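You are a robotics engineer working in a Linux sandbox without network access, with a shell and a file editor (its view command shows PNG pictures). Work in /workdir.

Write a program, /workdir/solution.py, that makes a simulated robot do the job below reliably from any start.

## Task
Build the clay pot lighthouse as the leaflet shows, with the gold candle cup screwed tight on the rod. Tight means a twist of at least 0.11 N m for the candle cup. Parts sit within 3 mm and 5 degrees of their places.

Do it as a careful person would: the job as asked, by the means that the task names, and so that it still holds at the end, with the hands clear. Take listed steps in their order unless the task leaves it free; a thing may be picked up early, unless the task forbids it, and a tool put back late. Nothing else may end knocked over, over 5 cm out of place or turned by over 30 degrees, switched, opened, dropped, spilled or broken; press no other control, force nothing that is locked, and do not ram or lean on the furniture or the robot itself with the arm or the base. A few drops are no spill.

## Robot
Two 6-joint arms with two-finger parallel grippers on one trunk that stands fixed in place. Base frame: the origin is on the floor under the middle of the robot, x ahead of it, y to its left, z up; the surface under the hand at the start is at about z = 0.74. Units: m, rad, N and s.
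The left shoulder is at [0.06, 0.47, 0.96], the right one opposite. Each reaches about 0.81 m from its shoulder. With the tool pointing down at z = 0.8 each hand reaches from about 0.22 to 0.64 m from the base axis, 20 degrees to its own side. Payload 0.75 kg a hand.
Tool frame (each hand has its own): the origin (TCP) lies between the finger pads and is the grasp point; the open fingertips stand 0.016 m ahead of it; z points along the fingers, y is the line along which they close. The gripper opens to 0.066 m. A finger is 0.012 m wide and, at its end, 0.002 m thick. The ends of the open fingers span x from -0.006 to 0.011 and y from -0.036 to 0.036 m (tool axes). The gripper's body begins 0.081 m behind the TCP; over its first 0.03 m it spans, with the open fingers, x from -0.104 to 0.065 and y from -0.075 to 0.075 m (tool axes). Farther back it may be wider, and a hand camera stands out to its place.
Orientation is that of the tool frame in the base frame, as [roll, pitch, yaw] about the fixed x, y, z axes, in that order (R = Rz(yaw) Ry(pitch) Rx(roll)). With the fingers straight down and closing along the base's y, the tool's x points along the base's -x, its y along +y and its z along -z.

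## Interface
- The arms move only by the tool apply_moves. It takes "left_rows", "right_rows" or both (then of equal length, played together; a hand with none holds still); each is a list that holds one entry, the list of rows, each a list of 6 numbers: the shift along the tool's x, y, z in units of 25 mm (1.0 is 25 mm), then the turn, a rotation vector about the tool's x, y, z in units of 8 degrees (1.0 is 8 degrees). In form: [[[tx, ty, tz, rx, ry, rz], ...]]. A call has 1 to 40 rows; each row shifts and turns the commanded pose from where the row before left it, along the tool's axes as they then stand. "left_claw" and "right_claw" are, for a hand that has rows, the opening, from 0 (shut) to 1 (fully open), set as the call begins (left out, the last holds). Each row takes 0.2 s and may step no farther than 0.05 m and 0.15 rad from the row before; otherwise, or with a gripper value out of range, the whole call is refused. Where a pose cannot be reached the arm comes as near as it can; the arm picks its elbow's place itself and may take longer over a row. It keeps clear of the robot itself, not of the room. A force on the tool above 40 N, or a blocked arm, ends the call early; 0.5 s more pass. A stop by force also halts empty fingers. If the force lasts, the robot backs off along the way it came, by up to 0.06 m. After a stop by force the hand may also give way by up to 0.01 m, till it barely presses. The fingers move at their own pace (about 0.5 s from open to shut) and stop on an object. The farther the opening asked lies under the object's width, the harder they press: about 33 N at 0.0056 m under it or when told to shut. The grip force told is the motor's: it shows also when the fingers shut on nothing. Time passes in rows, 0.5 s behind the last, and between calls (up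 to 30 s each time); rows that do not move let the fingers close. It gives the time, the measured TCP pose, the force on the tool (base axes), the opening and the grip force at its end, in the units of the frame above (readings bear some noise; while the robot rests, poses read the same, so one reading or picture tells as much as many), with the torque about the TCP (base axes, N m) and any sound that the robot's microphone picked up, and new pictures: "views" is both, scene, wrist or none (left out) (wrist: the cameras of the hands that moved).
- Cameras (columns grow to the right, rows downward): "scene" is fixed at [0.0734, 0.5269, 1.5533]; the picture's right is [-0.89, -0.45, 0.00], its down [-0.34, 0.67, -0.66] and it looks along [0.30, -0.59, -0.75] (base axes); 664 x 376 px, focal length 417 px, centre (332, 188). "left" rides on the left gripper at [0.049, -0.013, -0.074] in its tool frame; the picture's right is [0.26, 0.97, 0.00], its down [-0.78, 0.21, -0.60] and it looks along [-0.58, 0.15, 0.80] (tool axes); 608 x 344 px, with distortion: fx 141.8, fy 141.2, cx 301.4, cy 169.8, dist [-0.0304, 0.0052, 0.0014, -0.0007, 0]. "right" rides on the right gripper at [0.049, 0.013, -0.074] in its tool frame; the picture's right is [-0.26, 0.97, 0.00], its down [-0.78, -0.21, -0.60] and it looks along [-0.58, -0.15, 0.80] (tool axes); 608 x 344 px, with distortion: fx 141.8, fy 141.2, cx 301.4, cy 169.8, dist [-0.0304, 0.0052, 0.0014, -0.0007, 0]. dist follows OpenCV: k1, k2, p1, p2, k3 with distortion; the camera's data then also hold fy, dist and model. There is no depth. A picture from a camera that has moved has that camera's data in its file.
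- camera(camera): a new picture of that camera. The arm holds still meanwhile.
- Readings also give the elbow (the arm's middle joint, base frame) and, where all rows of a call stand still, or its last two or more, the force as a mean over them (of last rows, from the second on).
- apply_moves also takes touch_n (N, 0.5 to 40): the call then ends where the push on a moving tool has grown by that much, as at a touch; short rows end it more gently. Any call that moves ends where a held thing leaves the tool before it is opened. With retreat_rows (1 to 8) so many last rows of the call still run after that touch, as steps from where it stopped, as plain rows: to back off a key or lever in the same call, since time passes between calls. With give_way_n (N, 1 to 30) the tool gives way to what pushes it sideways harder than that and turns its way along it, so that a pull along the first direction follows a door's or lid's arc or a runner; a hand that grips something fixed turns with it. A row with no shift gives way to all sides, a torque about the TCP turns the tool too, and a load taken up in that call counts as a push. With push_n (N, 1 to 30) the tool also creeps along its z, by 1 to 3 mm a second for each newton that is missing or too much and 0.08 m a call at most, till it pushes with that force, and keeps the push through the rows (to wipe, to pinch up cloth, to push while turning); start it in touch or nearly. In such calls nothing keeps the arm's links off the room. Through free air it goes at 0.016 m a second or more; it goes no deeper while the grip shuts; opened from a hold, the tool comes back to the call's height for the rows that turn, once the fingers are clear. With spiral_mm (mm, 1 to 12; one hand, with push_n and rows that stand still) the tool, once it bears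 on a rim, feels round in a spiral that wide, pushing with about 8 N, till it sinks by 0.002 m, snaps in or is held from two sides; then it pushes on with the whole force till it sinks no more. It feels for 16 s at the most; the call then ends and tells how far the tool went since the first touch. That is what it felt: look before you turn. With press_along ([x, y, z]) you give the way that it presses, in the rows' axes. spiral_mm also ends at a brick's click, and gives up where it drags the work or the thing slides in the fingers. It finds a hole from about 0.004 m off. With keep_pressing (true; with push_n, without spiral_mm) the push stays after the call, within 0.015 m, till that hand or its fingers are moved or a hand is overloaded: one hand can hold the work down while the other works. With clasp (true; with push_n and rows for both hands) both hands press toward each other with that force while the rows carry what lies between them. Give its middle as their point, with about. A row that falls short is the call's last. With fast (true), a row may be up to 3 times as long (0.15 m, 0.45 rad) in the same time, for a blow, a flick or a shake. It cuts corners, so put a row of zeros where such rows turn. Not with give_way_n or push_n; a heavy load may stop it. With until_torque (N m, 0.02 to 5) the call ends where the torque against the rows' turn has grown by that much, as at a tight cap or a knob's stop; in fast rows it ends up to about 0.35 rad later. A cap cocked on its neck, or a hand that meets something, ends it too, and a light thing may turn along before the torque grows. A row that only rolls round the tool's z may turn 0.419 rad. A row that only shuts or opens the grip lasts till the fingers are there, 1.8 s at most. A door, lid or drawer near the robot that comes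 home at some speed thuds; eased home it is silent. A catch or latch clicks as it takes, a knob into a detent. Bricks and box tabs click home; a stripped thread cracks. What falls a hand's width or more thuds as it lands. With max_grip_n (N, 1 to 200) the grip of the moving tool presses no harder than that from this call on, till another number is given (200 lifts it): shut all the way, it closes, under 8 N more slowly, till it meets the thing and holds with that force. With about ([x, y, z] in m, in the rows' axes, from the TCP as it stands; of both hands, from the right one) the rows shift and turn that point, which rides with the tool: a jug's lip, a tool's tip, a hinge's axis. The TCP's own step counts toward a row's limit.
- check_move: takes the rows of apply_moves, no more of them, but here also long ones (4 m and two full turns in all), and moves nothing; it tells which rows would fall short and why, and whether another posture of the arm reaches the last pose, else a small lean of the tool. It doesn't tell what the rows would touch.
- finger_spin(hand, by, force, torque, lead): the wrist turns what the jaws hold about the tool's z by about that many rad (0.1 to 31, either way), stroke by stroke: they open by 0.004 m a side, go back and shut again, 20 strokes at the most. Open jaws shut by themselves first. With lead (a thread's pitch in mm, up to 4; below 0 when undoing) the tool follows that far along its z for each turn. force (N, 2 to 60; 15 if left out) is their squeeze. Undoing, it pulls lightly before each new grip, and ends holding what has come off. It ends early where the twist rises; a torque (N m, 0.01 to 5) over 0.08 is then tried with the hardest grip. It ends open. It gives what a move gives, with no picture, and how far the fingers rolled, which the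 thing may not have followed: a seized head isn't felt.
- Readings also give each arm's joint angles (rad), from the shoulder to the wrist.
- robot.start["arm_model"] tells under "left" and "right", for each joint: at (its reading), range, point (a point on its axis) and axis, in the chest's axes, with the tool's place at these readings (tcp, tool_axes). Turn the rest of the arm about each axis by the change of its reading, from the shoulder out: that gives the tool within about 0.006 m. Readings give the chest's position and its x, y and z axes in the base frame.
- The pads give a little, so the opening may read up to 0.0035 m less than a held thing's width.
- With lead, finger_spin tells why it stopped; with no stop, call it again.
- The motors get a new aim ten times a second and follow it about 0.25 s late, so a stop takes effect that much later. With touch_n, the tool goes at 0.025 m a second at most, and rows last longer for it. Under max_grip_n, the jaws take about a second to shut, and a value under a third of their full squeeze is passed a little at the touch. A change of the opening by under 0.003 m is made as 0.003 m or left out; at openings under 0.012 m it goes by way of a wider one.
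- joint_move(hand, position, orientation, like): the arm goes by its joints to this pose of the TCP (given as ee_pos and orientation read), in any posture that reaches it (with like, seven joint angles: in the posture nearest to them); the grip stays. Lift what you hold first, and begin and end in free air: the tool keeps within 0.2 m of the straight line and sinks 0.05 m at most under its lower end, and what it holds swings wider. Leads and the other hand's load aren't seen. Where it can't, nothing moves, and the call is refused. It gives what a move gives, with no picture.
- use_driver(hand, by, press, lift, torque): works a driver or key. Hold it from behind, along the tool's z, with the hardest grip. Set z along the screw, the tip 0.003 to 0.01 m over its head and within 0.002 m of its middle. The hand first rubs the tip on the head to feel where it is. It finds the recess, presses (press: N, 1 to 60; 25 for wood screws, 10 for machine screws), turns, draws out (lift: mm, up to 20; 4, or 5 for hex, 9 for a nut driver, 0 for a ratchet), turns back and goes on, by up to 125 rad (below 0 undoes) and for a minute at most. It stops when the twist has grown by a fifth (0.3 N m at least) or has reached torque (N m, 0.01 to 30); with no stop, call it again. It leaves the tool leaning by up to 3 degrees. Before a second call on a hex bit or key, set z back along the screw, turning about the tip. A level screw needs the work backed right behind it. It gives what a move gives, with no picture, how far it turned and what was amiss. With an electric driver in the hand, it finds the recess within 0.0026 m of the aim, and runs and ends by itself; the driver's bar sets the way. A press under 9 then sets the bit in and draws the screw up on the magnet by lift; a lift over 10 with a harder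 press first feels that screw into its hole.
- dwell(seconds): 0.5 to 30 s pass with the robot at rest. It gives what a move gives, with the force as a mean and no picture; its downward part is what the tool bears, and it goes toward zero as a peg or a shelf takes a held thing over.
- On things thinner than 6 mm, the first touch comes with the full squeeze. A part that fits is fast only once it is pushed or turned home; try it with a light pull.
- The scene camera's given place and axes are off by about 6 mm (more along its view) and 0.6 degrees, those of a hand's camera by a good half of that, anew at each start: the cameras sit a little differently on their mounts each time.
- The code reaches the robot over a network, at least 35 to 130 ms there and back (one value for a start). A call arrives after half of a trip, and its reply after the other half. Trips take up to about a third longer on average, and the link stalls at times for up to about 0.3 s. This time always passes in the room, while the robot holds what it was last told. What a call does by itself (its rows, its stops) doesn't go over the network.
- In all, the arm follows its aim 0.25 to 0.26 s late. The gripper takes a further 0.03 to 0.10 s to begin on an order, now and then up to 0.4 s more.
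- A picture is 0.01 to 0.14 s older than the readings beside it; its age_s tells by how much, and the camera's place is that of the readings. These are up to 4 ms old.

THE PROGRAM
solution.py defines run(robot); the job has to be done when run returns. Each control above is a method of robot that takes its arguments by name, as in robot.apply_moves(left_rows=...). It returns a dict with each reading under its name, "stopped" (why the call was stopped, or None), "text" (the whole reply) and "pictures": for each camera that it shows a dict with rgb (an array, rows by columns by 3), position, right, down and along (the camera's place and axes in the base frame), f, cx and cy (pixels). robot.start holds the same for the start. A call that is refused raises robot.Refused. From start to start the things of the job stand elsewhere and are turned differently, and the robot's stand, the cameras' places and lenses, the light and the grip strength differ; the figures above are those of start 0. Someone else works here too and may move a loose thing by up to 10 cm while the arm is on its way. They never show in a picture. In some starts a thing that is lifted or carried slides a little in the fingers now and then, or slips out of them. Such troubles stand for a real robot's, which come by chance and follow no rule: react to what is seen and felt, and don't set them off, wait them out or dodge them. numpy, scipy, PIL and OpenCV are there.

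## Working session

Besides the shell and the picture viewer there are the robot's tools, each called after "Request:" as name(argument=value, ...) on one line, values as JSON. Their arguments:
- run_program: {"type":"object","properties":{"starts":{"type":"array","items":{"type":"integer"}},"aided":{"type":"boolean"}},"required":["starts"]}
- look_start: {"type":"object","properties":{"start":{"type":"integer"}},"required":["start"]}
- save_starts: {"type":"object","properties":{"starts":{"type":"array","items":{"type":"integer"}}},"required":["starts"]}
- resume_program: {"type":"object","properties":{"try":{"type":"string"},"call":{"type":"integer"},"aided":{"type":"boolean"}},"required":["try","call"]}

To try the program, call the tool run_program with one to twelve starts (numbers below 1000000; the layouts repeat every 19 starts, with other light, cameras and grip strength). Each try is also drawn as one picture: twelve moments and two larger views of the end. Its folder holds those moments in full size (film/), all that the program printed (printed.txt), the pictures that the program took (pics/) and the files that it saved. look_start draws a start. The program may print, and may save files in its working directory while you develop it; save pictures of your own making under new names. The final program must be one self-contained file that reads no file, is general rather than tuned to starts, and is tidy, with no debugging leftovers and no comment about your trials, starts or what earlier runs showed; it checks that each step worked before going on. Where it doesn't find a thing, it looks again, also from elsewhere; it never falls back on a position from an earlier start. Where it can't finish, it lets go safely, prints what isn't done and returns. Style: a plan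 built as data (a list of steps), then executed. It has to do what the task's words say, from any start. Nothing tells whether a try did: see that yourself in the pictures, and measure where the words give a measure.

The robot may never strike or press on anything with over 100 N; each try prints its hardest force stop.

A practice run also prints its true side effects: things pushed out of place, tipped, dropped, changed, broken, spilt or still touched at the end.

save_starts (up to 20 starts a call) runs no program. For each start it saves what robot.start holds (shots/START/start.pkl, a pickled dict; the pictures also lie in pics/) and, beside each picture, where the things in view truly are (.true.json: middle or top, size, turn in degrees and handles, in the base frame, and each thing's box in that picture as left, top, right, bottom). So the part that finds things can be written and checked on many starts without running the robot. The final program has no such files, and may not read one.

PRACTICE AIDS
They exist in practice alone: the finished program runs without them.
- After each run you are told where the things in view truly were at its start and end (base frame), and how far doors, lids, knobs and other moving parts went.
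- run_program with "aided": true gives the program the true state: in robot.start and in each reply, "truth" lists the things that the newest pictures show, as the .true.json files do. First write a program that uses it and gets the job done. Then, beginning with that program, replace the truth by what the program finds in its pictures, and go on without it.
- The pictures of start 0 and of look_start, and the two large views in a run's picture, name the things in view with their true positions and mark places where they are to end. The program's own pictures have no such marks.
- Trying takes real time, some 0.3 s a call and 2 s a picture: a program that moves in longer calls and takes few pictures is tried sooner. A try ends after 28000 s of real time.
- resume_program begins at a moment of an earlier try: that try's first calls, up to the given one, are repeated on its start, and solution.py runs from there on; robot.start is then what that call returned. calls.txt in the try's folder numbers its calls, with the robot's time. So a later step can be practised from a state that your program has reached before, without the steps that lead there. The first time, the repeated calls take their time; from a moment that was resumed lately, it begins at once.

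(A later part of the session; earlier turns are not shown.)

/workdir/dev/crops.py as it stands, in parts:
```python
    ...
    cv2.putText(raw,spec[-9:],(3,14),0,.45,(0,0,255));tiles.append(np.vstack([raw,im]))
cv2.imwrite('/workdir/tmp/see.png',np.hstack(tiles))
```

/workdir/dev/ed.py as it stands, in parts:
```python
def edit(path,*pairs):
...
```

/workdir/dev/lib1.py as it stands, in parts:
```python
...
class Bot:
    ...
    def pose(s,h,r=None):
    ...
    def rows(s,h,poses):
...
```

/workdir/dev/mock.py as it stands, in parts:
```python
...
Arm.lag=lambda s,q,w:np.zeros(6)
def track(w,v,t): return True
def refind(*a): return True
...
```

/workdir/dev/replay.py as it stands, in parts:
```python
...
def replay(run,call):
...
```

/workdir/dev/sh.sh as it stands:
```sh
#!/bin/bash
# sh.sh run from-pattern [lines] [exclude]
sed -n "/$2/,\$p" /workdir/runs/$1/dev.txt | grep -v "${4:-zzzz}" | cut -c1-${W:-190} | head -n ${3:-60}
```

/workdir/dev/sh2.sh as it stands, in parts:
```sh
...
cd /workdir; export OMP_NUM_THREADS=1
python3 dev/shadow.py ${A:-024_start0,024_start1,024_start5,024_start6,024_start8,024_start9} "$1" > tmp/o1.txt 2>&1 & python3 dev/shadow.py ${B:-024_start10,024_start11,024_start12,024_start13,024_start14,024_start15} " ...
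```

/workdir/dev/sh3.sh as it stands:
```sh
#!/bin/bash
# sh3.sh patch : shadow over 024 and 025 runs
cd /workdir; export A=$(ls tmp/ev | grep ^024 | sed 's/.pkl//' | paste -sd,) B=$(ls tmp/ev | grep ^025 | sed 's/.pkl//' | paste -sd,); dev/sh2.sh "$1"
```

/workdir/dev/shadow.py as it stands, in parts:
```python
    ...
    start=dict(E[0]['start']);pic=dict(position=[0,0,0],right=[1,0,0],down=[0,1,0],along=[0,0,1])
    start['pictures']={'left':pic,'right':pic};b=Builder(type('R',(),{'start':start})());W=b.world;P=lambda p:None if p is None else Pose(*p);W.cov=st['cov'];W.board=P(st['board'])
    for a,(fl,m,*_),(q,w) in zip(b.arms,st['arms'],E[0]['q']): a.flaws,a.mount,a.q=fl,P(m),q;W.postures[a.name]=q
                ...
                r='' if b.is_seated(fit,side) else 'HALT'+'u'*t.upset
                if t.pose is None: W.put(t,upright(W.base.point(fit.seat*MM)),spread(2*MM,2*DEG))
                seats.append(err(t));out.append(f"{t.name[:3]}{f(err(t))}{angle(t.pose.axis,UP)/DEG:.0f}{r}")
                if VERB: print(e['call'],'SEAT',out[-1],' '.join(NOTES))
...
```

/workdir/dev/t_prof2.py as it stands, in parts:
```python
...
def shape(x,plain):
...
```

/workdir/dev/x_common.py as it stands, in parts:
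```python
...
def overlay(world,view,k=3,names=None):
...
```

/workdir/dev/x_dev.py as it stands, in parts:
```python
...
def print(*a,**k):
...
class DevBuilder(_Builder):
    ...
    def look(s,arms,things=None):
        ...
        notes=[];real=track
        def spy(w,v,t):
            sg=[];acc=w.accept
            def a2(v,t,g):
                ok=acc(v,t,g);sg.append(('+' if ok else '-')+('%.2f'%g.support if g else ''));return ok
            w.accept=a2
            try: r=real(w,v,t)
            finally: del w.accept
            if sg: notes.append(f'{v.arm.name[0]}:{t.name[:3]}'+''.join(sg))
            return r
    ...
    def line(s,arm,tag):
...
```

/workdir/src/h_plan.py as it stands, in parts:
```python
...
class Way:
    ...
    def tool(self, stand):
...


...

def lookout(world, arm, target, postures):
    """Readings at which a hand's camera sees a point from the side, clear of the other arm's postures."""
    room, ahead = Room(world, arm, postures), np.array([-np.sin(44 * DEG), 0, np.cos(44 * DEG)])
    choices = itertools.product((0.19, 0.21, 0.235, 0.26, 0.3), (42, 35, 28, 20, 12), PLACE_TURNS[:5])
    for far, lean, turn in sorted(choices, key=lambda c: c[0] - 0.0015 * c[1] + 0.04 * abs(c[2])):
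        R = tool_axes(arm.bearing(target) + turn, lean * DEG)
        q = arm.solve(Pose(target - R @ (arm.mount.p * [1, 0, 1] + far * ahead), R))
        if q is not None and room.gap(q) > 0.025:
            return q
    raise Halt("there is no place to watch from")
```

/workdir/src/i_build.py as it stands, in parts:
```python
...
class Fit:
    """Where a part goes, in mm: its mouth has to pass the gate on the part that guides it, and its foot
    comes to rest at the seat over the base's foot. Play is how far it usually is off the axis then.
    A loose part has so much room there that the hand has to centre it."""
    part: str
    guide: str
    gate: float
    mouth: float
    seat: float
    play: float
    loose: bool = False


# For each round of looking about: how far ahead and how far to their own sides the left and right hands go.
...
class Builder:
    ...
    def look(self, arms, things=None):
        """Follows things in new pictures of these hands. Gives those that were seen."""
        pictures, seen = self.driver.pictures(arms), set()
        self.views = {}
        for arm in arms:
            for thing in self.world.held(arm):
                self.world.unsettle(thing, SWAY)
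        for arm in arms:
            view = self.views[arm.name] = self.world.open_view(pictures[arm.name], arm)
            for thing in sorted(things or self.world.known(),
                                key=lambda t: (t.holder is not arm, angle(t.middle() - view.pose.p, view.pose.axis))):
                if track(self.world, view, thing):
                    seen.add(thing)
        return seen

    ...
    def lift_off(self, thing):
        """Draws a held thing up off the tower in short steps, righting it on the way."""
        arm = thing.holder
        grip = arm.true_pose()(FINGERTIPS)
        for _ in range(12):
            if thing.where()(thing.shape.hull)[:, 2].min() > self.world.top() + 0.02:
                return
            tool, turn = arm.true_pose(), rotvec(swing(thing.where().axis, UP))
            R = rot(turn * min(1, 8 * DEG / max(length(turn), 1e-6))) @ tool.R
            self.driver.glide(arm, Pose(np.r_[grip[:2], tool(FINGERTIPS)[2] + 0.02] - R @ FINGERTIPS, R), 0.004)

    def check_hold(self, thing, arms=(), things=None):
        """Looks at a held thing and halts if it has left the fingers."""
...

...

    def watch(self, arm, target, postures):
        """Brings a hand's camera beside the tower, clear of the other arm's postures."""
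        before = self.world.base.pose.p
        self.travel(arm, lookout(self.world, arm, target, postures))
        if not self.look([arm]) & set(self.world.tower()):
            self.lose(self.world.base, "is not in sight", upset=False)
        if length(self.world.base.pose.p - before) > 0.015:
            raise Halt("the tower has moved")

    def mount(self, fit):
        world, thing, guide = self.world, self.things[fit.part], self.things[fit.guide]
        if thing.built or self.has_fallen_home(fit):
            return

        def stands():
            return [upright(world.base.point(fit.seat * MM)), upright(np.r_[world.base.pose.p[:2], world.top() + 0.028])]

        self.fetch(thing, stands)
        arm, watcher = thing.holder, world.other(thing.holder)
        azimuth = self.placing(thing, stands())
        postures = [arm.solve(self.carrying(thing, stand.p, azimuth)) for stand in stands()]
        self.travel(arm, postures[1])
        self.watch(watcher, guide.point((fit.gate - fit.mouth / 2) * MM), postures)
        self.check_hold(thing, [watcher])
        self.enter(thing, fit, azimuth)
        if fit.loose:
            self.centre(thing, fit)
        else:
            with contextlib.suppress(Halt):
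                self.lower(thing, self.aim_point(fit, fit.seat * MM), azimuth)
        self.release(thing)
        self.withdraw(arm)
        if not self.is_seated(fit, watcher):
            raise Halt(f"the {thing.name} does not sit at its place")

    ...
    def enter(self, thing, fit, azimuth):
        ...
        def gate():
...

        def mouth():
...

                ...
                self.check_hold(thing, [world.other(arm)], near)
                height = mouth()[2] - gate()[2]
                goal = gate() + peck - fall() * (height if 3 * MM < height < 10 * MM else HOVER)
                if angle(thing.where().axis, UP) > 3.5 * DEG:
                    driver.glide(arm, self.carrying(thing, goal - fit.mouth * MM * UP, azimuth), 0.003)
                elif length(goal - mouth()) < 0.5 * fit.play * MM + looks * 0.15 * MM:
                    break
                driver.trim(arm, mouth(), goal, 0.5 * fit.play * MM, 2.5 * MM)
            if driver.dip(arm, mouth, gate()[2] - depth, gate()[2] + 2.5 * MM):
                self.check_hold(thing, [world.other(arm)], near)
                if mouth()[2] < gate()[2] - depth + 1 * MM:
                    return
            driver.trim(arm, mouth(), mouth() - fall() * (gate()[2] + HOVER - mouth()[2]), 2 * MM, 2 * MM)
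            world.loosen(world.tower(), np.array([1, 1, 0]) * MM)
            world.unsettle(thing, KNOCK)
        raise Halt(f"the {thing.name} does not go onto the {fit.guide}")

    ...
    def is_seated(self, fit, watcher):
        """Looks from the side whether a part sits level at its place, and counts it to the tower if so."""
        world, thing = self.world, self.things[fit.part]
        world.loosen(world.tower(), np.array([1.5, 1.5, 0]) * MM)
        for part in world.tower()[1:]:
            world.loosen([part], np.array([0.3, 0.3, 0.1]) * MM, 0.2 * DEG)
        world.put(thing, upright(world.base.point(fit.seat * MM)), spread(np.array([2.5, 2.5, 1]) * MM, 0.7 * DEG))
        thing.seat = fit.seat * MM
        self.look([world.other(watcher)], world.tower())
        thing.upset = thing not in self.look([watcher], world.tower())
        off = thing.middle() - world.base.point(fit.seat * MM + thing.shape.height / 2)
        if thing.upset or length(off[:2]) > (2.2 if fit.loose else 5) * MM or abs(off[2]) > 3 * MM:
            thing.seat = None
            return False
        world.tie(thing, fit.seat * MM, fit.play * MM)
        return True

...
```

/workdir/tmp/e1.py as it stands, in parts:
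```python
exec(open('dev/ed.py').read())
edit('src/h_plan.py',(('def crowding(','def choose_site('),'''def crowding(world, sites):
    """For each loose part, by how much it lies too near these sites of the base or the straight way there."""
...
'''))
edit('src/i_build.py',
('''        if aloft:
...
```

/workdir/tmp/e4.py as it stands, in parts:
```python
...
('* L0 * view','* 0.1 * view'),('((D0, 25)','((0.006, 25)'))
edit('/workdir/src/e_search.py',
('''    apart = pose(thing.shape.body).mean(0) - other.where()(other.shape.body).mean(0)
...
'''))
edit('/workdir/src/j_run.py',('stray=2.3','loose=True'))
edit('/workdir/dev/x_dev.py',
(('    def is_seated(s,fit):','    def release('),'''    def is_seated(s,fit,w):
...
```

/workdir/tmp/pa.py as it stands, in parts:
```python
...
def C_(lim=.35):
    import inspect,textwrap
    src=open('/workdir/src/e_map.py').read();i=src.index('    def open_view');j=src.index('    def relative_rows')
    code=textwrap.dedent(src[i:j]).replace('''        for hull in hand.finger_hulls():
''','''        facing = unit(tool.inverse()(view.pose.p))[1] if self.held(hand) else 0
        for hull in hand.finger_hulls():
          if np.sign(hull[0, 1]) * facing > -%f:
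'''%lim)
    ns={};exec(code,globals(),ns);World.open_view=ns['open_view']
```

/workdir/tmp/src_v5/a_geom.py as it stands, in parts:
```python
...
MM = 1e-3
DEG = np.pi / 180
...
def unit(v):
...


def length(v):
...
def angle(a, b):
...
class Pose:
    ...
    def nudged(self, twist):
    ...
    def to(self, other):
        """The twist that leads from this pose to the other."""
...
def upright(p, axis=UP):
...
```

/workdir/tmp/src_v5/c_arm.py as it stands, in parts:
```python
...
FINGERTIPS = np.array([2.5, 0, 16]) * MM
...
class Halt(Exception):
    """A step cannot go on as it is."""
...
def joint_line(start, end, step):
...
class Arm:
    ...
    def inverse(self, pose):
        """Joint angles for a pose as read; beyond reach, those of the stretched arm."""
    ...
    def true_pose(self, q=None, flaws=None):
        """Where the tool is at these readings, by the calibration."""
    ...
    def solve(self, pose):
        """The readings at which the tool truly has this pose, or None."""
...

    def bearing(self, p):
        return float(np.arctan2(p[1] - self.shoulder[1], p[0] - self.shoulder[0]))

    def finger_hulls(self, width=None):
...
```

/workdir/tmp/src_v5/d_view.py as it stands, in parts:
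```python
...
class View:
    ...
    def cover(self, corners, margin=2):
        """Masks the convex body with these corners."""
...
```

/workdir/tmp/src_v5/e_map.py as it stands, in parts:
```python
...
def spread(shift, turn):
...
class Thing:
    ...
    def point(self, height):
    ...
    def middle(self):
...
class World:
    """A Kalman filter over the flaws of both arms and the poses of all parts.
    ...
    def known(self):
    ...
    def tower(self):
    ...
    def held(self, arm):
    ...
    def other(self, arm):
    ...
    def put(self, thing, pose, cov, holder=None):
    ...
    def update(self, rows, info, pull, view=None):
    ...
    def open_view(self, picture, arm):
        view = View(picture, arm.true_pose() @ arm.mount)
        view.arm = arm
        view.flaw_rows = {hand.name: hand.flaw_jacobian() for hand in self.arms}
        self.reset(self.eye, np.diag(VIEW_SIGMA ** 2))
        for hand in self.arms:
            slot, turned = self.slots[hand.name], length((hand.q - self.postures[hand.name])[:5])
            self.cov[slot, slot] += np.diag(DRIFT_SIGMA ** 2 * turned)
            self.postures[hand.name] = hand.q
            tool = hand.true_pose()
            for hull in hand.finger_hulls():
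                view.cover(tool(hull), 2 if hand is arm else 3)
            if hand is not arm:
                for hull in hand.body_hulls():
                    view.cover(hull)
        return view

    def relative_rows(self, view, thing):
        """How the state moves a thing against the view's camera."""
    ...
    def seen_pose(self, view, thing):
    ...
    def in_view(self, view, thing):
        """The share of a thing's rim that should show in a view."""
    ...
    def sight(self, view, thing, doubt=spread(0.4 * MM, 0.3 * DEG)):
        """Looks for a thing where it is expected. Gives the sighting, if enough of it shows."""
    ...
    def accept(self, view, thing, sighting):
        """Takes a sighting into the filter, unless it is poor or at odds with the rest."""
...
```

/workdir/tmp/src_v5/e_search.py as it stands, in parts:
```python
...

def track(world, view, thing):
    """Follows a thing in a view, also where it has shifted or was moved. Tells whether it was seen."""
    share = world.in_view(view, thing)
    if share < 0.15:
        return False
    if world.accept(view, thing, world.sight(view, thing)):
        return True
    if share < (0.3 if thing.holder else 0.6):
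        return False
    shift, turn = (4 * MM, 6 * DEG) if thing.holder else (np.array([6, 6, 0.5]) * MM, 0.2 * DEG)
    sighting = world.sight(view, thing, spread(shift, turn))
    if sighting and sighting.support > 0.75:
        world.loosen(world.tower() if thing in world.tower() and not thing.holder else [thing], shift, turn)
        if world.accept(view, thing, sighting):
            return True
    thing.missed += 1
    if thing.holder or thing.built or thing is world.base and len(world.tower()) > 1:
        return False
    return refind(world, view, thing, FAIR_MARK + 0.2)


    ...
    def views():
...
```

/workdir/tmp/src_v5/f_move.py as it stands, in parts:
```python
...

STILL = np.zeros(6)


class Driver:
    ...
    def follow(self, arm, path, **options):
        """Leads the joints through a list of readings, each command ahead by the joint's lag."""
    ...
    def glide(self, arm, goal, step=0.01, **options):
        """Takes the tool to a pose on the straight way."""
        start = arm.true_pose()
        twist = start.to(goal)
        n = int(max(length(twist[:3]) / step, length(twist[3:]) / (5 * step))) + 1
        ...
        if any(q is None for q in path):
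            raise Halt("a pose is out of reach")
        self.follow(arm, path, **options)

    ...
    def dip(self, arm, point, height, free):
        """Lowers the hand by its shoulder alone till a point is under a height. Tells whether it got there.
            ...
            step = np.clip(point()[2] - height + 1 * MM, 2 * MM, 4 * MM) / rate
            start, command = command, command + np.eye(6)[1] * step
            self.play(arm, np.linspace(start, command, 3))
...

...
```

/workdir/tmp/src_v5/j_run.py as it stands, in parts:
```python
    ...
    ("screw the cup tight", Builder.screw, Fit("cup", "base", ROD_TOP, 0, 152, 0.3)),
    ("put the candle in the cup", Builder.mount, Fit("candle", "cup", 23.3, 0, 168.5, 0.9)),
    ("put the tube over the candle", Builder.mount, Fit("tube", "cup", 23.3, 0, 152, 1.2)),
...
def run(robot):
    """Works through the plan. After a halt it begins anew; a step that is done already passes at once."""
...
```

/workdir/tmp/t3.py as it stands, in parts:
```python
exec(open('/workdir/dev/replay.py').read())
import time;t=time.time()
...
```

```bash
cd /workdir && grep -h "seated" runs/025_start44/dev.txt runs/025_start54/dev.txt runs/025_start56/dev.txt | grep "roof\|candle"; grep -h "truth" runs/025_start44/dev.txt | tail -1;  W=200 dev/sh.sh 025_start44 "== 10 " 90 "trim" | tail -12
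```

```text
  seated True candle [-1.3 -0.2 0.8] tilt 1.0 upset False [0.0 0.0 104.0] 0
  seated True roof [0.4 -0.8 -0.4] tilt 1.8 upset False [1.0 -1.0 146.0] 0
  seated True candle [-2.5 2.4 1.3] tilt 0.4 upset False [1.0 0.0 104.0] 0
  seated True roof [0.3 0.2 -0.8] tilt 1.5 upset False [1.0 0.0 146.0] 0
  seated True candle [-0.2 2.3 -0.0] tilt 0.1 upset False [0.0 0.0 104.0] 0
  seated False roof [2.9 -0.2 0.5] tilt 0.7 upset False [0.0 0.0 146.0] 0
  seated True roof [0.9 -0.0 0.5] tilt 0.2 upset False [0.0 0.0 146.0] 0
  truth red[-1.0 -1.0]z20t0 white[0.0 0.0]z68t0 blue[1.0 1.0]z108t0 saucer[0.0 -1.0]z148t0 cup[0.0 0.0]z152t0 candle[0.0 0.0]z169t0 tube[1.0 0.0]z152t0 roof[1.0 -1.0]z206t0 | err bas4 red4 whi4 blu4 sau4 cup4 can5 tub5 roo4
   look 738 check_hold r:roo+0.91 r:tub+0.64 r:sau+0.67 r:whi+1.00 r:bas-0.99+0.97 r:red+0.96 l:tub+0.90 l:sau+0.83 l:roo+1.00 l:blu+1.00 l:whi+1.00 l:bas+0.89 l:red+1.00
      roof vs base est [-1.0 2.0 146.0] true [0.0 0.0 146.0] tilt 1.6/1 inhand [3.3 0.0 45.5] [-1.4 0.9 -57.3] w 0.016
   look 744 check_hold r:roo+0.90 r:tub-0.50 r:sau+0.89 r:whi+0.93 r:bas+1.00 r:red+0.97 l:tub+0.90 l:sau+0.83 l:roo+0.89 l:blu+1.00 l:whi+0.98 l:bas+0.89 l:red+1.00
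      roof vs base est [1.3 0.6 147.9] true [1.0 0.0 148.0] tilt 1.3/0 inhand [3.4 -0.0 45.6] [-1.9 0.7 -57.3] w 0.016
   release roof foot 208.2 true [0.957, 0.999] @744
   look 748 is_seated r:roo+0.88 r:tub- r:sau+1.00 r:whi+0.69 r:bas+1.00 r:red+1.00
   look 749 is_seated l:tub+0.98 l:sau+0.81 l:roo+1.00 l:blu+1.00 l:whi+0.98 l:bas+0.86 l:red+1.00
  seated True roof [0.4 -0.8 -0.4] tilt 1.8 upset False [1.0 -1.0 146.0] 0
  truth red[-1.0 -1.0]z20t0 white[0.0 0.0]z68t0 blue[1.0 1.0]z108t0 saucer[0.0 -1.0]z148t0 cup[0.0 0.0]z152t0 candle[0.0 0.0]z169t0 tube[1.0 0.0]z152t0 roof[1.0 -1.0]z206t0 | err bas4 red4 whi4 blu4 s
== 11 draw the hands back @749 t=1046.1
  truth red[-1.0 -1.0]z20t0 white[0.0 0.0]z68t0 blue[1.0 1.0]z108t0 saucer[0.0 -1.0]z148t0 cup[0.0 0.0]z152t0 candle[0.0 0.0]z169t0 tube[1.0 0.0]z152t0 roof[1.0 -1.0]z206t0 | err bas4 red4 whi4 blu4 s
The lighthouse is built.
```

```bash
cd /workdir && cat > tmp/t.py <<'EOF'
exec(open('/workdir/dev/replay.py').read())
import sys
ns,b,L=replay(sys.argv[1],int(sys.argv[2]));call=int(sys.argv[2]);side=sys.argv[3];globals().update(ns);del print
W=b.world;arm=[a for a in b.arms if a.name==side][0];v=W.open_view(L[call][2]['pictures'][side],arm);ims=[overlay(W,v,2)]
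T=b.driver.robot.T
for t in sorted(W.tower(),key=lambda t:angle(t.middle()-v.pose.p,v.pose.axis)):
    sh=W.in_view(v,t)
    if sh<.15: continue
    s=W.sight(v,t);rows=W.relative_rows(v,t);cov=rows@W.cov@rows.T
    if s is None: continue
    d=W.seen_pose(v,t).to(s.pose);ok=W.accept(v,t,s)
    print(t.name,'share %.2f sup %.2f det %.2f'%(sh,s.support,s.detail),ok,d[:3]*1e3,d[3:]/DEG,'sig',np.sqrt(np.diag(cov))[:3]*1e3,np.sqrt(np.diag(cov))[3:]/DEG)
ims.append(overlay(W,v,2));cv2.imwrite('/workdir/tmp/see.png',np.hstack([i[:,300:950] for i in ims]))
EOF
OMP_NUM_THREADS=1 python3 tmp/t.py 025_start39 652 right | tail
```

```text
!! set up the base: stopped in row 6 (left hand): the arm was blocked; the commanded pose is now the measured one @41
roof share 1.00 sup 0.99 det 0.76 True [0.936 0.914 0.733] [ 0.148 -0.102 -0.003] sig [2.753 2.75  1.204] [0.717 0.719 0.805]
tube share 0.35 sup 0.75 det 0.54 True [-4.133 -4.162  0.169] [-0.075  0.222  0.008] sig [1.692 1.694 0.565] [0.317 0.312 0.828]
saucer share 0.49 sup 0.60 det 0.36 True [-0.565 -1.597 -0.385] [-0.227 -0.042  0.024] sig [0.531 0.537 0.558] [0.326 0.337 0.962]
white share 0.53 sup 1.00 det 0.77 True [-1.25  -0.604 -0.264] [-0.024  0.076 -0.01 ] sig [0.479 0.485 0.553] [0.34  0.351 1.003]
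base share 0.71 sup 0.99 det 0.70 False [4.937 5.331 0.492] [ 0.788 -0.722 -0.185] sig [0.378 0.382 0.536] [0.141 0.14  4.766]
red share 0.59 sup 0.58 det 0.43 False [-0.542  1.196  0.033] [ 0.093  0.02  -0.019] sig [0.466 0.471 0.557] [0.348 0.36  1.022]
```

View /workdir/tmp/see.png

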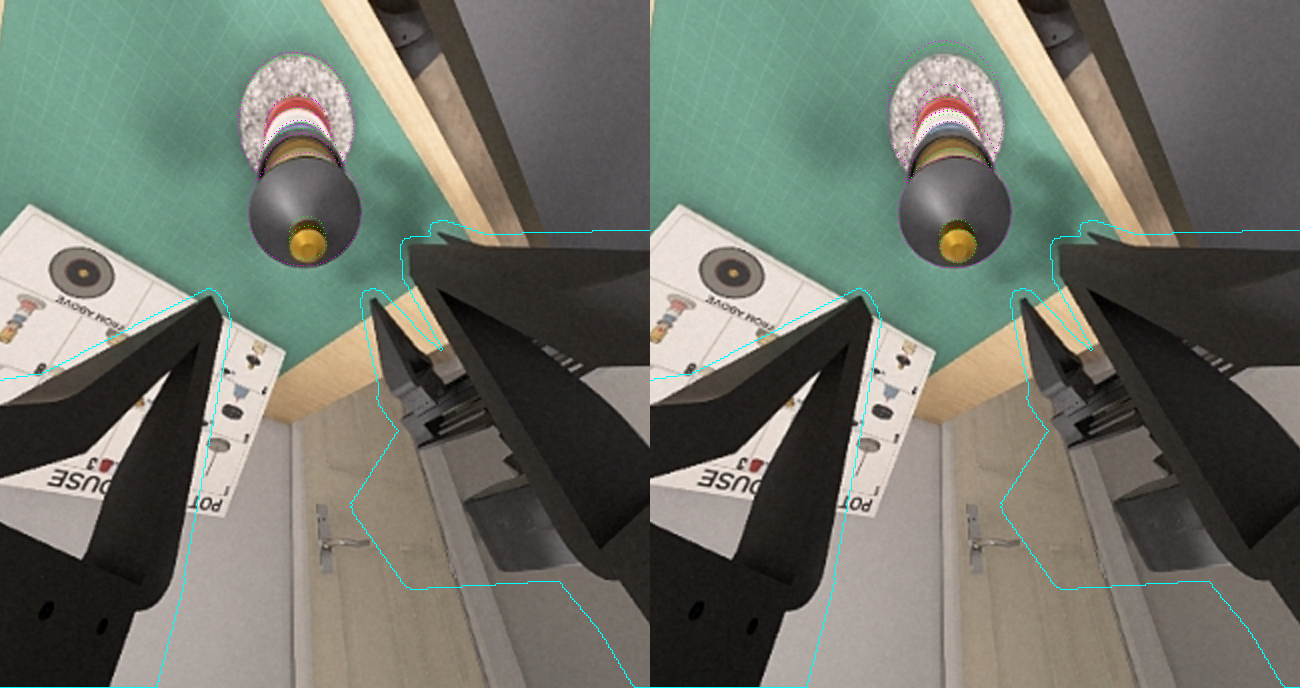

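```bash
cd /workdir && cat > dev/dips.py <<'EOF'
import re,sys,glob
from collections import defaultdict
D=defaultdict(list);Z=defaultdict(list)
for f in sorted(sum((glob.glob(f'/workdir/runs/{p}_*/dev.txt') for p in sys.argv[1:]),[])):
    step=None;s=defaultdict(str)
    for l in open(f):
        m=re.match(r'== (\d+) ',l)
        if m: step=int(m[1])
        m=re.match(r'\s+dip (True|False) moved \S+ \S+ (\S+)\] left (\S+)',l)
        if m: s[step]+='T' if m[1]=='True' else 'f%.0f'%float(m[3])
        if l.startswith('   release'): s[step]+='|'
        if l.startswith('!!'): s[step]+='!'
        m=re.match(r'\s+seated (True|False) (\w+) \[(\S+) (\S+) (\S+)\]',l)
        if m: Z[m[2]].append(m[5]+('' if m[1]=='True' else '*'))
    for k,v in s.items(): D[k].append(v)
for k in sorted(D): print(k,' '.join(D[k]))
for k in Z: print(k,' '.join(Z[k]))
EOF
python3 dev/dips.py 024 025
```

```text
1 T| f26| T| T| T| T| T| T| f1|f1| f0| !!f0| !T| T| !T| f1| f0| T| T|
2 Tf1| !Tf1| TT| TT| Tf1| TT| Tf1| T|Tf0| Tf0| f5Tf0| Tf0| T|Tf1| Tf0| Tf0| Tf4| TT| Tf0| !f0|TT| TT| Tf1| Tf0| Tf0| Tf1| Tf1|
3 Tf0| f6TT| TT| TT| TT| TT| TT| Tf0| TT| Tf0| TT| Tf0| Tf0| Tf0| Tf0| Tf1| TT| TT| TT| Tf0| TT| f4TT| TT| TT|
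4 f4Tf0| Tf0| Tf1| TT| TT| TT| TT| TT| TT| TT| TT| TT| Tf0| TT| Tf0| TT| TT| TT| TT| TT| TT| TT| TT| TT|
5 TT| TT| TT| Tf1| TT| TT| TT| TT| TT| TT| TT| TT| TT| TT| f4TT| Tf0| TT| TT| TT| TT| TT| TT| TT| TT|
6 TT| TT| TT| TT| TT| TTT| TT| f2TT| TT| TT| TT| T|TT| TT| TT| TT| TT| TT| TT| TT| TT| TT| TT| TT| TT|
8 Tf0| TT| TT| TT| f1Tf1|!f0f0f0Tf1| f2TT| TT| TT| Tf0| TT|!TT| TT| Tf2| TT| TT| Tf1| TT| TT| f2Tf1| Tf1| Tf0| TT| Tf0| f3f1f4f3f2!f2| Tf1|
9 !TT| TT| TT| TT| TT| TT| TT| TT| TT| TT| TT| TT| TT| TT| TT| TT| TT| T|TT| TT| T|TT| TT| TT| f4TT|
10 !T| T| T| T| T| T| !!!! T| T| T| T| T| T| T|!T| T| T| T| T| T| T| T| T|T| !
red 0.1 0.5 0.7 0.5 1.2 -0.0 0.7 0.5 0.0 0.2 0.1 0.9 0.4 0.3 0.3 -0.0 0.1 0.3 0.3 0.2 0.4 1.0 0.2 0.5
white 0.5 0.4 0.4 0.8 0.4 0.4 0.5 0.3 0.4 0.7 0.5 0.7 0.6 0.6 0.8 0.3 0.7 0.4 0.4 0.3 0.5 0.8 0.5 0.7
blue 0.3 0.8 0.5 0.2 0.7 -0.2 0.1 0.3 0.2 0.1 0.1 0.3 -0.2 0.3 0.2 -0.2 0.1 0.3 -0.0 0.2 -0.3 -0.2 0.1 -0.3
saucer 0.5 1.0 0.8 1.1 1.0 0.7 0.9 0.6 0.8 0.5 0.5 0.8 0.1 0.9 0.7 1.0 1.0 0.9 0.8 0.5 1.0 0.6 0.4 0.7
cup -0.3 0.5 0.5 -0.2 0.1 -0.1 -0.1 -0.4 -0.2 -0.6 0.1 0.3 -0.4 0.1 -0.1 -0.0 -0.1 -0.2 -0.3 -0.3 -0.3 -0.0 0.1 -0.3
candle 1.3 0.4 -1.2 -0.5 2.0* 0.0* 3.9* -1.4 0.1 -0.0 -0.3 -1.8 -0.9* -0.2 0.0 0.6 0.9 0.3 1.2 -0.2 0.0 0.8 1.2 0.6 -0.2 1.3 -0.0
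tube 1.0 0.7 0.8 0.6 0.1 0.8 0.0 1.1 0.8 0.6 0.4 1.0 0.8 0.2 0.9 0.3 0.5 0.4 0.0 0.8 0.4 0.4 -0.1
roof -0.1 -0.1 1.4 -0.3 0.5 0.5 -0.2 0.8 0.5 0.2 1.0 -0.1 0.4* 0.1 0.8 -0.8 1.2 -0.4 -1.0 -0.9 0.5 -0.8 0.5* 0.5
```

```bash
cd /workdir && grep -H "seated False" runs/02[45]_*/dev.txt | cut -c1-140; grep -h -A1 "^   dip False" runs/024_start12/dev.txt | tail -24 | cut -c1-120 | grep dip
```

```text
runs/024_start12/dev.txt:  seated False candle [0.3 -0.2 2.0] tilt 0.6 upset True [0.0 0.0 107.0] 10
runs/024_start12/dev.txt:  seated False candle [-0.1 0.5 0.0] tilt 0.4 upset True [0.0 0.0 107.0] 10
runs/024_start12/dev.txt:  seated False candle [0.1 -0.3 3.9] tilt 0.7 upset False [0.0 0.0 107.0] 10
runs/024_start6/dev.txt:  seated False candle [-6.4 6.5 -0.9] tilt 0.6 upset False [1.0 0.0 104.0] 0
runs/025_start39/dev.txt:  seated False roof [5.2 5.5 0.4] tilt 0.6 upset False [1.0 1.0 146.0] 0
runs/025_start56/dev.txt:  seated False roof [2.9 -0.2 0.5] tilt 0.7 upset False [0.0 0.0 146.0] 0
   dip False moved [0.5 -1.0 -0.5] left 0.9 @108
   dip False moved [-0.8 0.7 -8.3] left 1.4 @584
   dip False moved [0.2 0.1 -0.1] left 1.0 @607
   dip False moved [-1.3 -0.5 -11.1] left 0.4 @665
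   dip False moved [-1.1 -1.8 -7.9] left 0.3 @681
   dip False moved [-1.4 -0.2 -8.3] left 0.4 @696
   dip False moved [0.3 0.1 -1.0] left 0.9 @711
```

```bash
cd /workdir && cat > tmp/e2.py <<'EOF'
exec(open('dev/ed.py').read())
edit('src/e_search.py',
(('def track(world, view, thing):','    if world.accept(view, thing, world.sight(view, thing)):'),'''def follow(world, view, things):
    """Follows things in a view and gives those that were seen. What is partly hidden comes last,
    when little doubt is left, as its edges are easily mistaken."""
    shares = {thing: world.in_view(view, thing) for thing in things}
    order = sorted(things, key=lambda thing: (thing.holder is not view.arm, -min(shares[thing], 0.7),
                                              angle(thing.middle() - view.pose.p, view.pose.axis)))
    return {thing for thing in order if shares[thing] > 0.15 and track(world, view, thing, shares[thing])}


def track(world, view, thing, share):
    """Follows a thing of which that share shows, also where it has shifted or was moved. Tells whether it was seen."""
'''))
edit('src/i_build.py',
(('            for thing in sorted(things or self.world.known(),','        return seen'),'''            seen |= follow(self.world, view, things or self.world.known())
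'''))
edit('dev/x_dev.py',('def spy(w,v,t):','def spy(w,v,t,sh):'),('r=real(w,v,t)','r=real(w,v,t,sh)'))
edit('dev/mock.py',('def track(w,v,t): return True','def follow(w,v,ts): return set(ts)'))
edit('dev/shadow.py',("if t.pose is None: W.put(t,upright(W.base.point(fit.seat*MM)),spread(2*MM,2*DEG))","""if t.pose is None: W.put(t,upright(W.base.point(fit.seat*MM)),spread(2*MM,2*DEG))
                if 'SEATHOOK' in globals(): SEATHOOK(b,t,e,run)"""))
EOF
python3 tmp/e2.py; dev/sh3.sh "" | grep "HALT\|rms" | sed 's/red\[.*cup\[/cup[/' | cut -c1-220
```

```text
024_start12 cup[0.1 1.0 0.7]0 can[-0.4 -0.1 2.2]1HALT can[-2.4 2.3 0.9]1HALTu can[0.0 0.1 1.1]1HALTu can[0.0 0.2 0.4]0 tub[0.3 1.0 1.1]0 roo[-0.4 1.1 -0.7]1
red     n 68 lateral rms 1.09 max 2.5  z 1.2±0.6 tilt err rms 0.6 max 1.2 |
white   n 66 lateral rms 1.13 max 2.6  z 0.8±0.5 tilt err rms 0.5 max 1.6 |
blue    n 65 lateral rms 0.82 max 1.8  z 0.6±0.4 tilt err rms 0.6 max 1.7 |
saucer  n 63 lateral rms 0.71 max 1.3  z 0.7±0.4 tilt err rms 0.6 max 2.6 |
cup     n 69 lateral rms 0.97 max 2.2  z 0.3±0.5 tilt err rms 1.1 max 2.8 |
candle  n 84 lateral rms 1.23 max 2.8  z 0.5±0.8 tilt err rms 1.7 max 3.9 |
tube    n 65 lateral rms 0.97 max 2.0  z 0.5±0.4 tilt err rms 0.8 max 3.2 |
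roof    n 69 lateral rms 1.10 max 2.1  z 0.2±0.5 tilt err rms 1.3 max 3.4 |
ALL held rms 1.025  seats rms 0.917 z 0.79 rejected red1/2230 bas8/2227 blu10/1839 tub11/620 can14/426 sau46/1721 roo24/552 cup91/1094 whi8/2032
red     n 63 lateral rms 1.10 max 2.8  z 1.2±0.6 tilt err rms 0.5 max 1.3 |
white   n 64 lateral rms 0.80 max 1.9  z 0.5±0.5 tilt err rms 0.6 max 1.5 |
blue    n 65 lateral rms 0.82 max 1.9  z 0.6±0.4 tilt err rms 0.5 max 1.5 |
saucer  n 64 lateral rms 0.82 max 1.7  z 0.6±0.4 tilt err rms 0.5 max 1.4 |
cup     n 63 lateral rms 0.71 max 1.8  z 0.3±0.5 tilt err rms 1.3 max 3.6 |
candle  n 77 lateral rms 1.02 max 2.1  z 1.3±0.9 tilt err rms 2.4 max 5.1 |
tube    n 63 lateral rms 0.91 max 1.7  z 0.4±0.5 tilt err rms 0.7 max 2.5 |
roof    n 78 lateral rms 1.22 max 2.4  z -0.0±0.6 tilt err rms 1.3 max 4.3 |
ALL held rms 0.953  seats rms 0.796 z 0.75 rejected bas6/2118 red2/2100 tub5/633 blu8/1683 cup68/1078 can10/447 sau44/1644 roo17/485 whi4/1920
```

```bash
cd /workdir && cat >> tmp/pa.py <<'EOF'
def H_():
    global SEATHOOK
    real=World.open_view;last={}
    def ov(s,pic,arm): v=last[arm.name]=real(s,pic,arm);return v
    World.open_view=ov
    def SEATHOOK(b,t,e,run):
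        o=[]
        for n,v in last.items():
            s=b.world.sight(v,t,spread(2*MM,6*DEG))
            o.append((angle(s.pose.axis,b.world.base.pose.axis)/DEG,s.support,s.detail,(s.pose([0,0,t.shape.height/2])-t.middle())[2]*1e3,v is list(b.views.values())[0]) if s else (0,0,0,0,0))
        o.sort(key=lambda x:x[-1]);print('HOOK',run[-7:],t.name,e['T'][t.name]['tilt'],' | '.join('%.1f s%.2f d%.2f z%.1f'%x[:4] for x in o))
EOF
G="HOOK\|rms" dev/sh3.sh "exec(open('/workdir/tmp/pa.py').read());C_();H_()" > tmp/a.txt; grep rms tmp/a.txt | cut -c1-100; grep "HOOK.*candle" tmp/a.txt; python3 - <<'EOF'
import re,numpy as np
from collections import defaultdict
D=defaultdict(list)
for l in open('/workdir/tmp/a.txt'):
    if l.startswith('HOOK'):
        w=l.split();D[w[2]].append((float(w[4]),float(w[9])))
for k,v in D.items(): v=np.array(v);print(k,v.mean(0).round(1),v.max(0),v.min(1).max())
EOF
```

```text
red     n 68 lateral rms 1.07 max 2.3  z 1.2±0.5 tilt err rms 0.6 max 1.2 |
white   n 66 lateral rms 1.16 max 2.7  z 0.8±0.5 tilt err rms 0.5 max 1.4 |
blue    n 65 lateral rms 0.80 max 1.7  z 0.6±0.4 tilt err rms 0.5 max 1.1 |
saucer  n 63 lateral rms 0.67 max 1.1  z 0.6±0.4 tilt err rms 0.6 max 2.7 |
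cup     n 69 lateral rms 0.88 max 1.8  z 0.5±0.5 tilt err rms 1.2 max 5.1 |
candle  n 84 lateral rms 1.19 max 2.7  z 0.9±0.6 tilt err rms 1.6 max 4.3 |
tube    n 65 lateral rms 1.01 max 2.0  z 0.6±0.4 tilt err rms 0.7 max 3.0 |
roof    n 69 lateral rms 1.02 max 2.1  z 0.1±0.5 tilt err rms 1.4 max 3.8 |
ALL held rms 0.997  seats rms 0.864 z 0.81 rejected red1/2230 bas9/2227 blu9/1840 tub10/620 can19/43
red     n 63 lateral rms 1.03 max 2.8  z 1.2±0.6 tilt err rms 0.5 max 1.3 |
white   n 64 lateral rms 0.83 max 2.0  z 0.6±0.5 tilt err rms 0.6 max 1.4 |
blue    n 65 lateral rms 0.80 max 1.9  z 0.6±0.4 tilt err rms 0.5 max 1.5 |
saucer  n 64 lateral rms 0.81 max 1.6  z 0.6±0.4 tilt err rms 0.5 max 1.4 |
cup     n 63 lateral rms 0.65 max 1.7  z 0.4±0.4 tilt err rms 1.0 max 3.6 |
candle  n 77 lateral rms 0.92 max 1.9  z 1.4±0.8 tilt err rms 2.2 max 4.7 |
tube    n 63 lateral rms 0.78 max 1.4  z 0.6±0.4 tilt err rms 0.6 max 1.3 |
roof    n 78 lateral rms 1.03 max 2.6  z 0.1±0.7 tilt err rms 1.7 max 6.5 |
ALL held rms 0.871  seats rms 0.769 z 0.74 rejected bas6/2118 red2/2100 tub5/634 blu6/1682 cup64/108
HOOK _start0 candle 0 0.6 s1.00 d0.76 z-0.7 | 2.9 s1.00 d0.78 z0.5
HOOK _start1 candle 0 1.0 s0.98 d0.76 z0.3 | 2.2 s0.94 d0.68 z0.6
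HOOK start10 candle 0 0.3 s0.98 d0.75 z0.5 | 5.1 s0.57 d0.41 z1.1
HOOK start11 candle 0 1.1 s0.98 d0.80 z-0.2 | 1.2 s0.94 d0.75 z0.2
HOOK start12 candle 10 11.3 s0.93 d0.70 z-2.9 | 9.4 s0.81 d0.63 z-0.6
HOOK start12 candle 10 0.0 s0.00 d0.00 z0.0 | 10.4 s0.83 d0.58 z3.0
HOOK start12 candle 10 3.9 s1.00 d0.74 z-0.4 | 0.0 s0.00 d0.00 z0.0
HOOK start12 candle 0 1.6 s1.00 d0.81 z0.5 | 4.2 s0.89 d0.66 z0.7
HOOK start13 candle 0 1.6 s1.00 d0.84 z-0.6 | 1.4 s1.00 d0.66 z0.3
HOOK start14 candle 0 0.2 s0.98 d0.80 z0.5 | 1.2 s0.96 d0.78 z0.1
HOOK start15 candle 0 4.9 s0.94 d0.75 z-0.2 | 5.2 s0.97 d0.70 z0.9
HOOK _start5 candle 0 0.4 s1.00 d0.80 z0.2 | 6.3 s0.76 d0.46 z0.2
HOOK _start6 candle 0 3.7 s0.95 d0.72 z1.1 | 4.2 s0.73 d0.53 z0.3
HOOK _start6 candle 0 11.0 s1.00 d0.67 z1.3 | 1.7 s0.97 d0.72 z-0.2
HOOK _start8 candle 0 3.2 s0.86 d0.71 z-0.1 | 4.0 s0.78 d0.58 z0.9
HOOK _start9 candle 0 1.3 s1.00 d0.82 z-0.2 | 3.9 s0.85 d0.61 z0.3
HOOK start38 candle 0 2.0 s1.00 d0.76 z0.4 | 2.5 s0.85 d0.68 z0.2
HOOK start39 candle 0 1.3 s1.00 d0.82 z-0.1 | 2.2 s0.97 d0.72 z0.7
HOOK start40 candle 0 1.7 s0.94 d0.76 z-0.2 | 1.3 s0.83 d0.65 z0.6
HOOK start41 candle 0 1.2 s0.98 d0.69 z-0.1 | 3.4 s0.95 d0.70 z1.0
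HOOK start42 candle 0 0.9 s1.00 d0.78 z-0.3 | 5.1 s0.69 d0.56 z-0.4
HOOK start44 candle 0 7.2 s0.91 d0.65 z-1.8 | 4.9 s0.76 d0.55 z0.2
HOOK start45 candle 0 1.1 s0.94 d0.77 z1.4 | 0.7 s0.97 d0.81 z0.2
HOOK start50 candle 0 2.7 s0.86 d0.70 z-0.5 | 3.8 s0.94 d0.66 z0.3
HOOK start52 candle 0 0.6 s0.96 d0.79 z0.8 | 0.3 s0.92 d0.74 z0.2
HOOK start54 candle 0 1.3 s0.89 d0.74 z0.2 | 1.4 s0.86 d0.73 z0.3
HOOK start56 candle 0 1.1 s0.92 d0.75 z-0.4 | 2.3 s0.97 d0.78 z-0.5
red [0.4 1. ] [0.8 2. ] 0.8
white [0.7 1.2] [1.6 3.6] 1.5
blue [0.5 1.1] [1.3 2. ] 0.9
saucer [4.6 0.6] [13.1  1.3] 1.3
cup [3.7 0.9] [12.   1.9] 1.9
candle [2.5 3.4] [11.3 10.4] 9.4
tube [1.2 2.6] [2.1 4.2] 2.1
roof [0.5 5. ] [1.7 5.9] 1.7
```

```bash
cd /workdir && ls dev; cat dev/state.py dev/mkstate.py dev/res*.* 2>/dev/null | head -30; head -c 300 tmp/state.py
```

```text
bundle.py
cal0.py
cal1.py
calls.py
cmds.py
crop.py
crops.py
dips.py
ed.py
events.py
fing0.py
fing1.py
fric.py
kin1.py
kinfit.py
lagstat.py
leaf.py
lib0.py
lib1.py
load.py
mk.sh
mk_sv.py
mkset.py
mock.py
moved.py
prof0.py
prof1.py
quant.py
replay.py
replay0.py
rows.py
see.py
seed.py
sh.sh
sh2.sh
sh3.sh
shadow.py
state.py
sv.py
sv2.sh
t_fit.py
t_plan.py
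t_prof.py
t_prof2.py
t_site.py
t_survey.py
t_survey2.py
t_tilt.py
truth.py
vis0.py
x1.py
x1a.py
x1b.py
x1c.py
x1d.py
x1e.py
x1f.py
x2.py
x_common.py
x_dev.py
x_exp.py
# state.py run:step[:experiment[:call]] ... -> tmp/state.py ; prints the calls to resume at
import sys,pickle,base64,zlib,os
exec(open('/workdir/dev/cmds.py').read().split("if __name__")[0])
out={}
for spec in sys.argv[1:]:
    run,step,*more=spec.split(':');step=int(step)
    n,st=pickle.load(open(f'/workdir/runs/{run}/states.pkl','rb'))[step];st=pickle.loads(st)
    L=pickle.load(open(f'/workdir/runs/{run}/log.pkl','rb'))
    if len(more)>1:
        n=int(more[1])
        for d in commands(run):
            if d['i']<=n:
                k=d['arm'].name=='right';a=list(st['arms'][k]);p=d['arm'].forward(d['c1']);a[2]=(p.p,p.R);st['arms'][k]=tuple(a)
    clock=L[n][2]['clock'];out['%.1f'%clock]=base64.b64encode(zlib.compress(pickle.dumps((step,st,more[0] if more else None))))
    rows=[l for l in open(f'/workdir/runs/{run}/calls.txt')]
    print(spec,'own call',n,'clock',clock,[l.strip()[:60] for l in rows if '%.1f'%clock in l][:2])
open('/workdir/tmp/state.py','w').write('\nSTATES=%r\n'%out)

STATES={'609.0': b'eJw8vHc814/3/o+IolApq5KskL3Hsffee6/M7E2yRdmyElJWKpEVJ0KhUgqVTSUjFZUW+b1+38/t8faHP3gaN7fncc51XffrGUeen0nyf286lDF5PBm7XM6G5mUc9gvx9Y8QcHA5G+gm4BviE+zpFBjoFJGXQeMQ6OZy1i8oODDEJTgvNy+D4v89Mi+D0s/1/x6Sm6dDkpSnQuqcl5JnnMejQ6rjrOOcnHeGIoPCNTjC3+3//yIyd6m8tNT/+/yuDFK5PH19fe2d/97+3zsdkuA8
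```

```bash
cd /workdir && cat > tmp/e3.py <<'EOF'
exec(open('dev/ed.py').read())
edit('src/e_map.py',
('''            for hull in hand.finger_hulls():
                view.cover(tool(hull), 2 if hand is arm else 3)
''','''            facing = unit(tool.inverse()(view.pose.p))[1] if self.held(hand) else 0
            for hull in hand.finger_hulls():
                behind_load = np.sign(hull[0, 1]) * facing < -0.35
                if not behind_load:
                    view.cover(tool(hull), 2 if hand is arm else 3)
'''))
edit('src/c_arm.py',
('''    def bearing(self, p):''','''    def line(self, goal, step):
        """The readings along the tool's straight way to a pose, or None."""
        start = self.true_pose()
        twist = start.to(goal)
        n = int(max(length(twist[:3]) / step, length(twist[3:]) / (5 * step))) + 1
        path = [self.solve(start.nudged(twist * (k + 1) / n)) for k in range(n)]
        return None if any(q is None for q in path) else path

    def bearing(self, p):'''))
edit('src/f_move.py',
(('        start = arm.true_pose()\n        twist = start.to(goal)','            raise Halt("a pose is out of reach")'),'''        path = arm.line(goal, step)
        if path is None:
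'''),
('STILL = np.zeros(6)\n','STILL, SHOULDER = np.zeros(6), np.eye(6)[1]\n'),
('command + np.eye(6)[1] * step','command + SHOULDER * step'))
edit('src/i_build.py',
('''        """Draws a held thing up off the tower in short steps, righting it on the way."""''',
'''        """Draws a held thing up off the tower in short steps, righting it on the way.
        At the end of its reach the arm rises by its shoulder alone."""'''),
('''            self.driver.glide(arm, Pose(np.r_[grip[:2], tool(FINGERTIPS)[2] + 0.02] - R @ FINGERTIPS, R), 0.004)
''','''            path = arm.line(Pose(np.r_[grip[:2], tool(FINGERTIPS)[2] + 0.02] - R @ FINGERTIPS, R), 0.004)
            self.driver.follow(arm, path or joint_line(arm.q, arm.q - 0.03 * SHOULDER, 0.01))
'''),
('''            if driver.dip(arm, mouth, gate()[2] - depth, gate()[2] + 2.5 * MM):
                self.check_hold(thing, [world.other(arm)], near)
                if mouth()[2] < gate()[2] - depth + 1 * MM:
                    return
''','''            driver.dip(arm, mouth, gate()[2] - depth, gate()[2] + 2.5 * MM)
            if mouth()[2] < gate()[2] - depth / 3:
                self.check_hold(thing, [world.other(arm)], near)
                if mouth()[2] < gate()[2] - depth + 1 * MM:
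                    return
'''),
('or abs(off[2]) > 3 * MM:','or not -3 * MM < off[2] < 2.2 * MM:'),
('def watch(self, arm, target, postures):','def watch(self, arm, target, postures, overlook=0):'),
('lookout(self.world, arm, target, postures))','lookout(self.world, arm, target, postures, overlook))'),
('guide.point((fit.gate - fit.mouth / 2) * MM), postures)','guide.point((fit.gate - fit.mouth / 2) * MM), postures, fit.overlook)'),
('''    A loose part has so much room there that the hand has to centre it."""''','''    A loose part has so much room there that the hand has to centre it. Overlook is by how many
    degrees the other hand watches from above."""'''),
('    loose: bool = False\n','    loose: bool = False\n    overlook: float = 0\n'))
edit('src/h_plan.py',
('def lookout(world, arm, target, postures):','def lookout(world, arm, target, postures, overlook):'),
('c[0] - 0.0015 * c[1] + 0.04 * abs(c[2])','c[0] + 0.0015 * abs(46 - overlook - c[1]) + 0.04 * abs(c[2])'))
edit('src/j_run.py',('168.5, 0.9)','168.5, 0.9, overlook=18)'))
EOF
python3 tmp/e3.py; python3 dev/state.py 025_start55:8 025_start38:8 025_start39:8 025_start40:8 025_start44:8 025_start45:8 025_start54:8 025_start56:8; echo "ATTEMPTS=4" > tmp/opt.py; echo "LAST=8" > tmp/last.py; dev/mk.sh dev/x_common.py tmp/opt.py dev/x_dev.py; python3 dev/mock.py 2 | tail -3 | cut -c1-200;  dev/mk.sh dev/x_common.py tmp/opt.py tmp/last.py tmp/state.py dev/x_dev.py; cat runs/025_start55/calls.txt | head -3; ls runs | grep -v "^02[45]" | tail -5
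```

```text
025_start55:8 own call 523 clock 744.4 ['523 744.4 s apply_moves']
025_start38:8 own call 537 clock 755.4 ['537 755.4 s apply_moves']
025_start39:8 own call 514 clock 723.2 ['514 723.2 s apply_moves']
025_start40:8 own call 563 clock 755.9 ['563 755.9 s apply_moves']
025_start44:8 own call 573 clock 797.8 ['573 797.8 s apply_moves']
025_start45:8 own call 543 clock 731.3 ['543 731.3 s apply_moves']
025_start54:8 own call 533 clock 694.2 ['533 694.2 s apply_moves']
025_start56:8 own call 573 clock 792.5 ['573 792.5 s apply_moves']
2276 solution.py
  truth red[79.0 244.0]z0t0 white[-67.0 -141.0]z0t0 blue[-117.0 -19.0]z0t0 saucer[45.0 -155.0]z0t0 cup[-23.0 293.0]z-9t0 candle[107.0 -349.0]z-9t0 tube[-34.0 158.0]z0t0 roof[-11.0 -342.0]z-9t0 | err b
The lighthouse is built.

2279 solution.py
1 2.6 s apply_moves
2 3.5 s joint_move
3 5.5 s apply_moves
022_start7
023_start2
023_start3
023_start4
023_start7
```

Request:
resume_program(try="025_start55", call=523, aided=true)

```text
start 55: the program ran to its end; ended at 817 s after 51 calls; force stops 0; side effects: none; picture: runs/026_start55/film.png
truly, at the start (base frame, m): lighthouse base middle [0.48, 0.042, 0.83], turned -90.0 degrees; large red pot middle [0.527, 0.388, 0.768], turned -87.0 degrees; medium white pot middle [0.524, -0.183, 0.773], turned 66.0 degrees; small blue pot middle [0.42, 0.159, 0.769], turned -69.0 degrees; gallery saucer middle [0.544, -0.279, 0.746], turned -169.0 degrees; battery candle middle [0.355, 0.079, 0.765], turned 18.0 degrees; lantern tube middle [0.374, 0.256, 0.779], turned -68.0 degrees; lighthouse roof middle [0.515, -0.088, 0.77], turned 57.0 degrees; candle cup middle [0.407, 0.35, 0.751], turned -29.0 degrees; lighthouse project board middle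 [0.56, 0.042, 0.744], turned -90.0 degrees; lighthouse leaflet middle [0.734, 0.042, 0.882], turned -90.0 degrees; teal t-shirt middle [0.528, -0.489, 0.772], its own corners (two of the hem, then the upper outer ends) [[0.503, -0.516, 0.741], [0.513, -0.457, 0.741], [0.498, -0.398, 0.741], [0.572, -0.533, 0.741]], the middle of its top edge [0.543, -0.465, 0.801], 19% lying open
truly, at the end (base frame, m): lighthouse base middle [0.359, -0.057, 0.83], turned -130.0 degrees; large red pot middle [0.358, -0.058, 0.797], turned -112.0 degrees; medium white pot middle [0.358, -0.059, 0.841], turned 62.0 degrees; small blue pot middle [0.359, -0.058, 0.877], turned -61.0 degrees; gallery saucer middle [0.36, -0.058, 0.903], turned -160.0 degrees; battery candle middle [0.359, -0.058, 0.934], turned 60.0 degrees; lantern tube middle [0.374, 0.256, 0.779], turned -68.0 degrees; lighthouse roof middle [0.515, -0.088, 0.77], turned 57.0 degrees; candle cup middle [0.359, -0.057, 0.912], turned -46.0 degrees; lighthouse project board middle [0.56, 0.042, 0.744], turned -90.0 degrees; lighthouse leaflet middle [0.734, 0.042, 0.882], turned -90.0 degrees; teal t-shirt middle [0.528, -0.489, 0.772], its own corners (two of the hem, then the upper outer ends) [[0.503, -0.516, 0.741], [0.513, -0.457, 0.741], [0.498, -0.398, 0.741], [0.572, -0.533, 0.741]], the middle of its top edge [0.543, -0.465, 0.801], 19% lying open
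The lighthouse is built.
```

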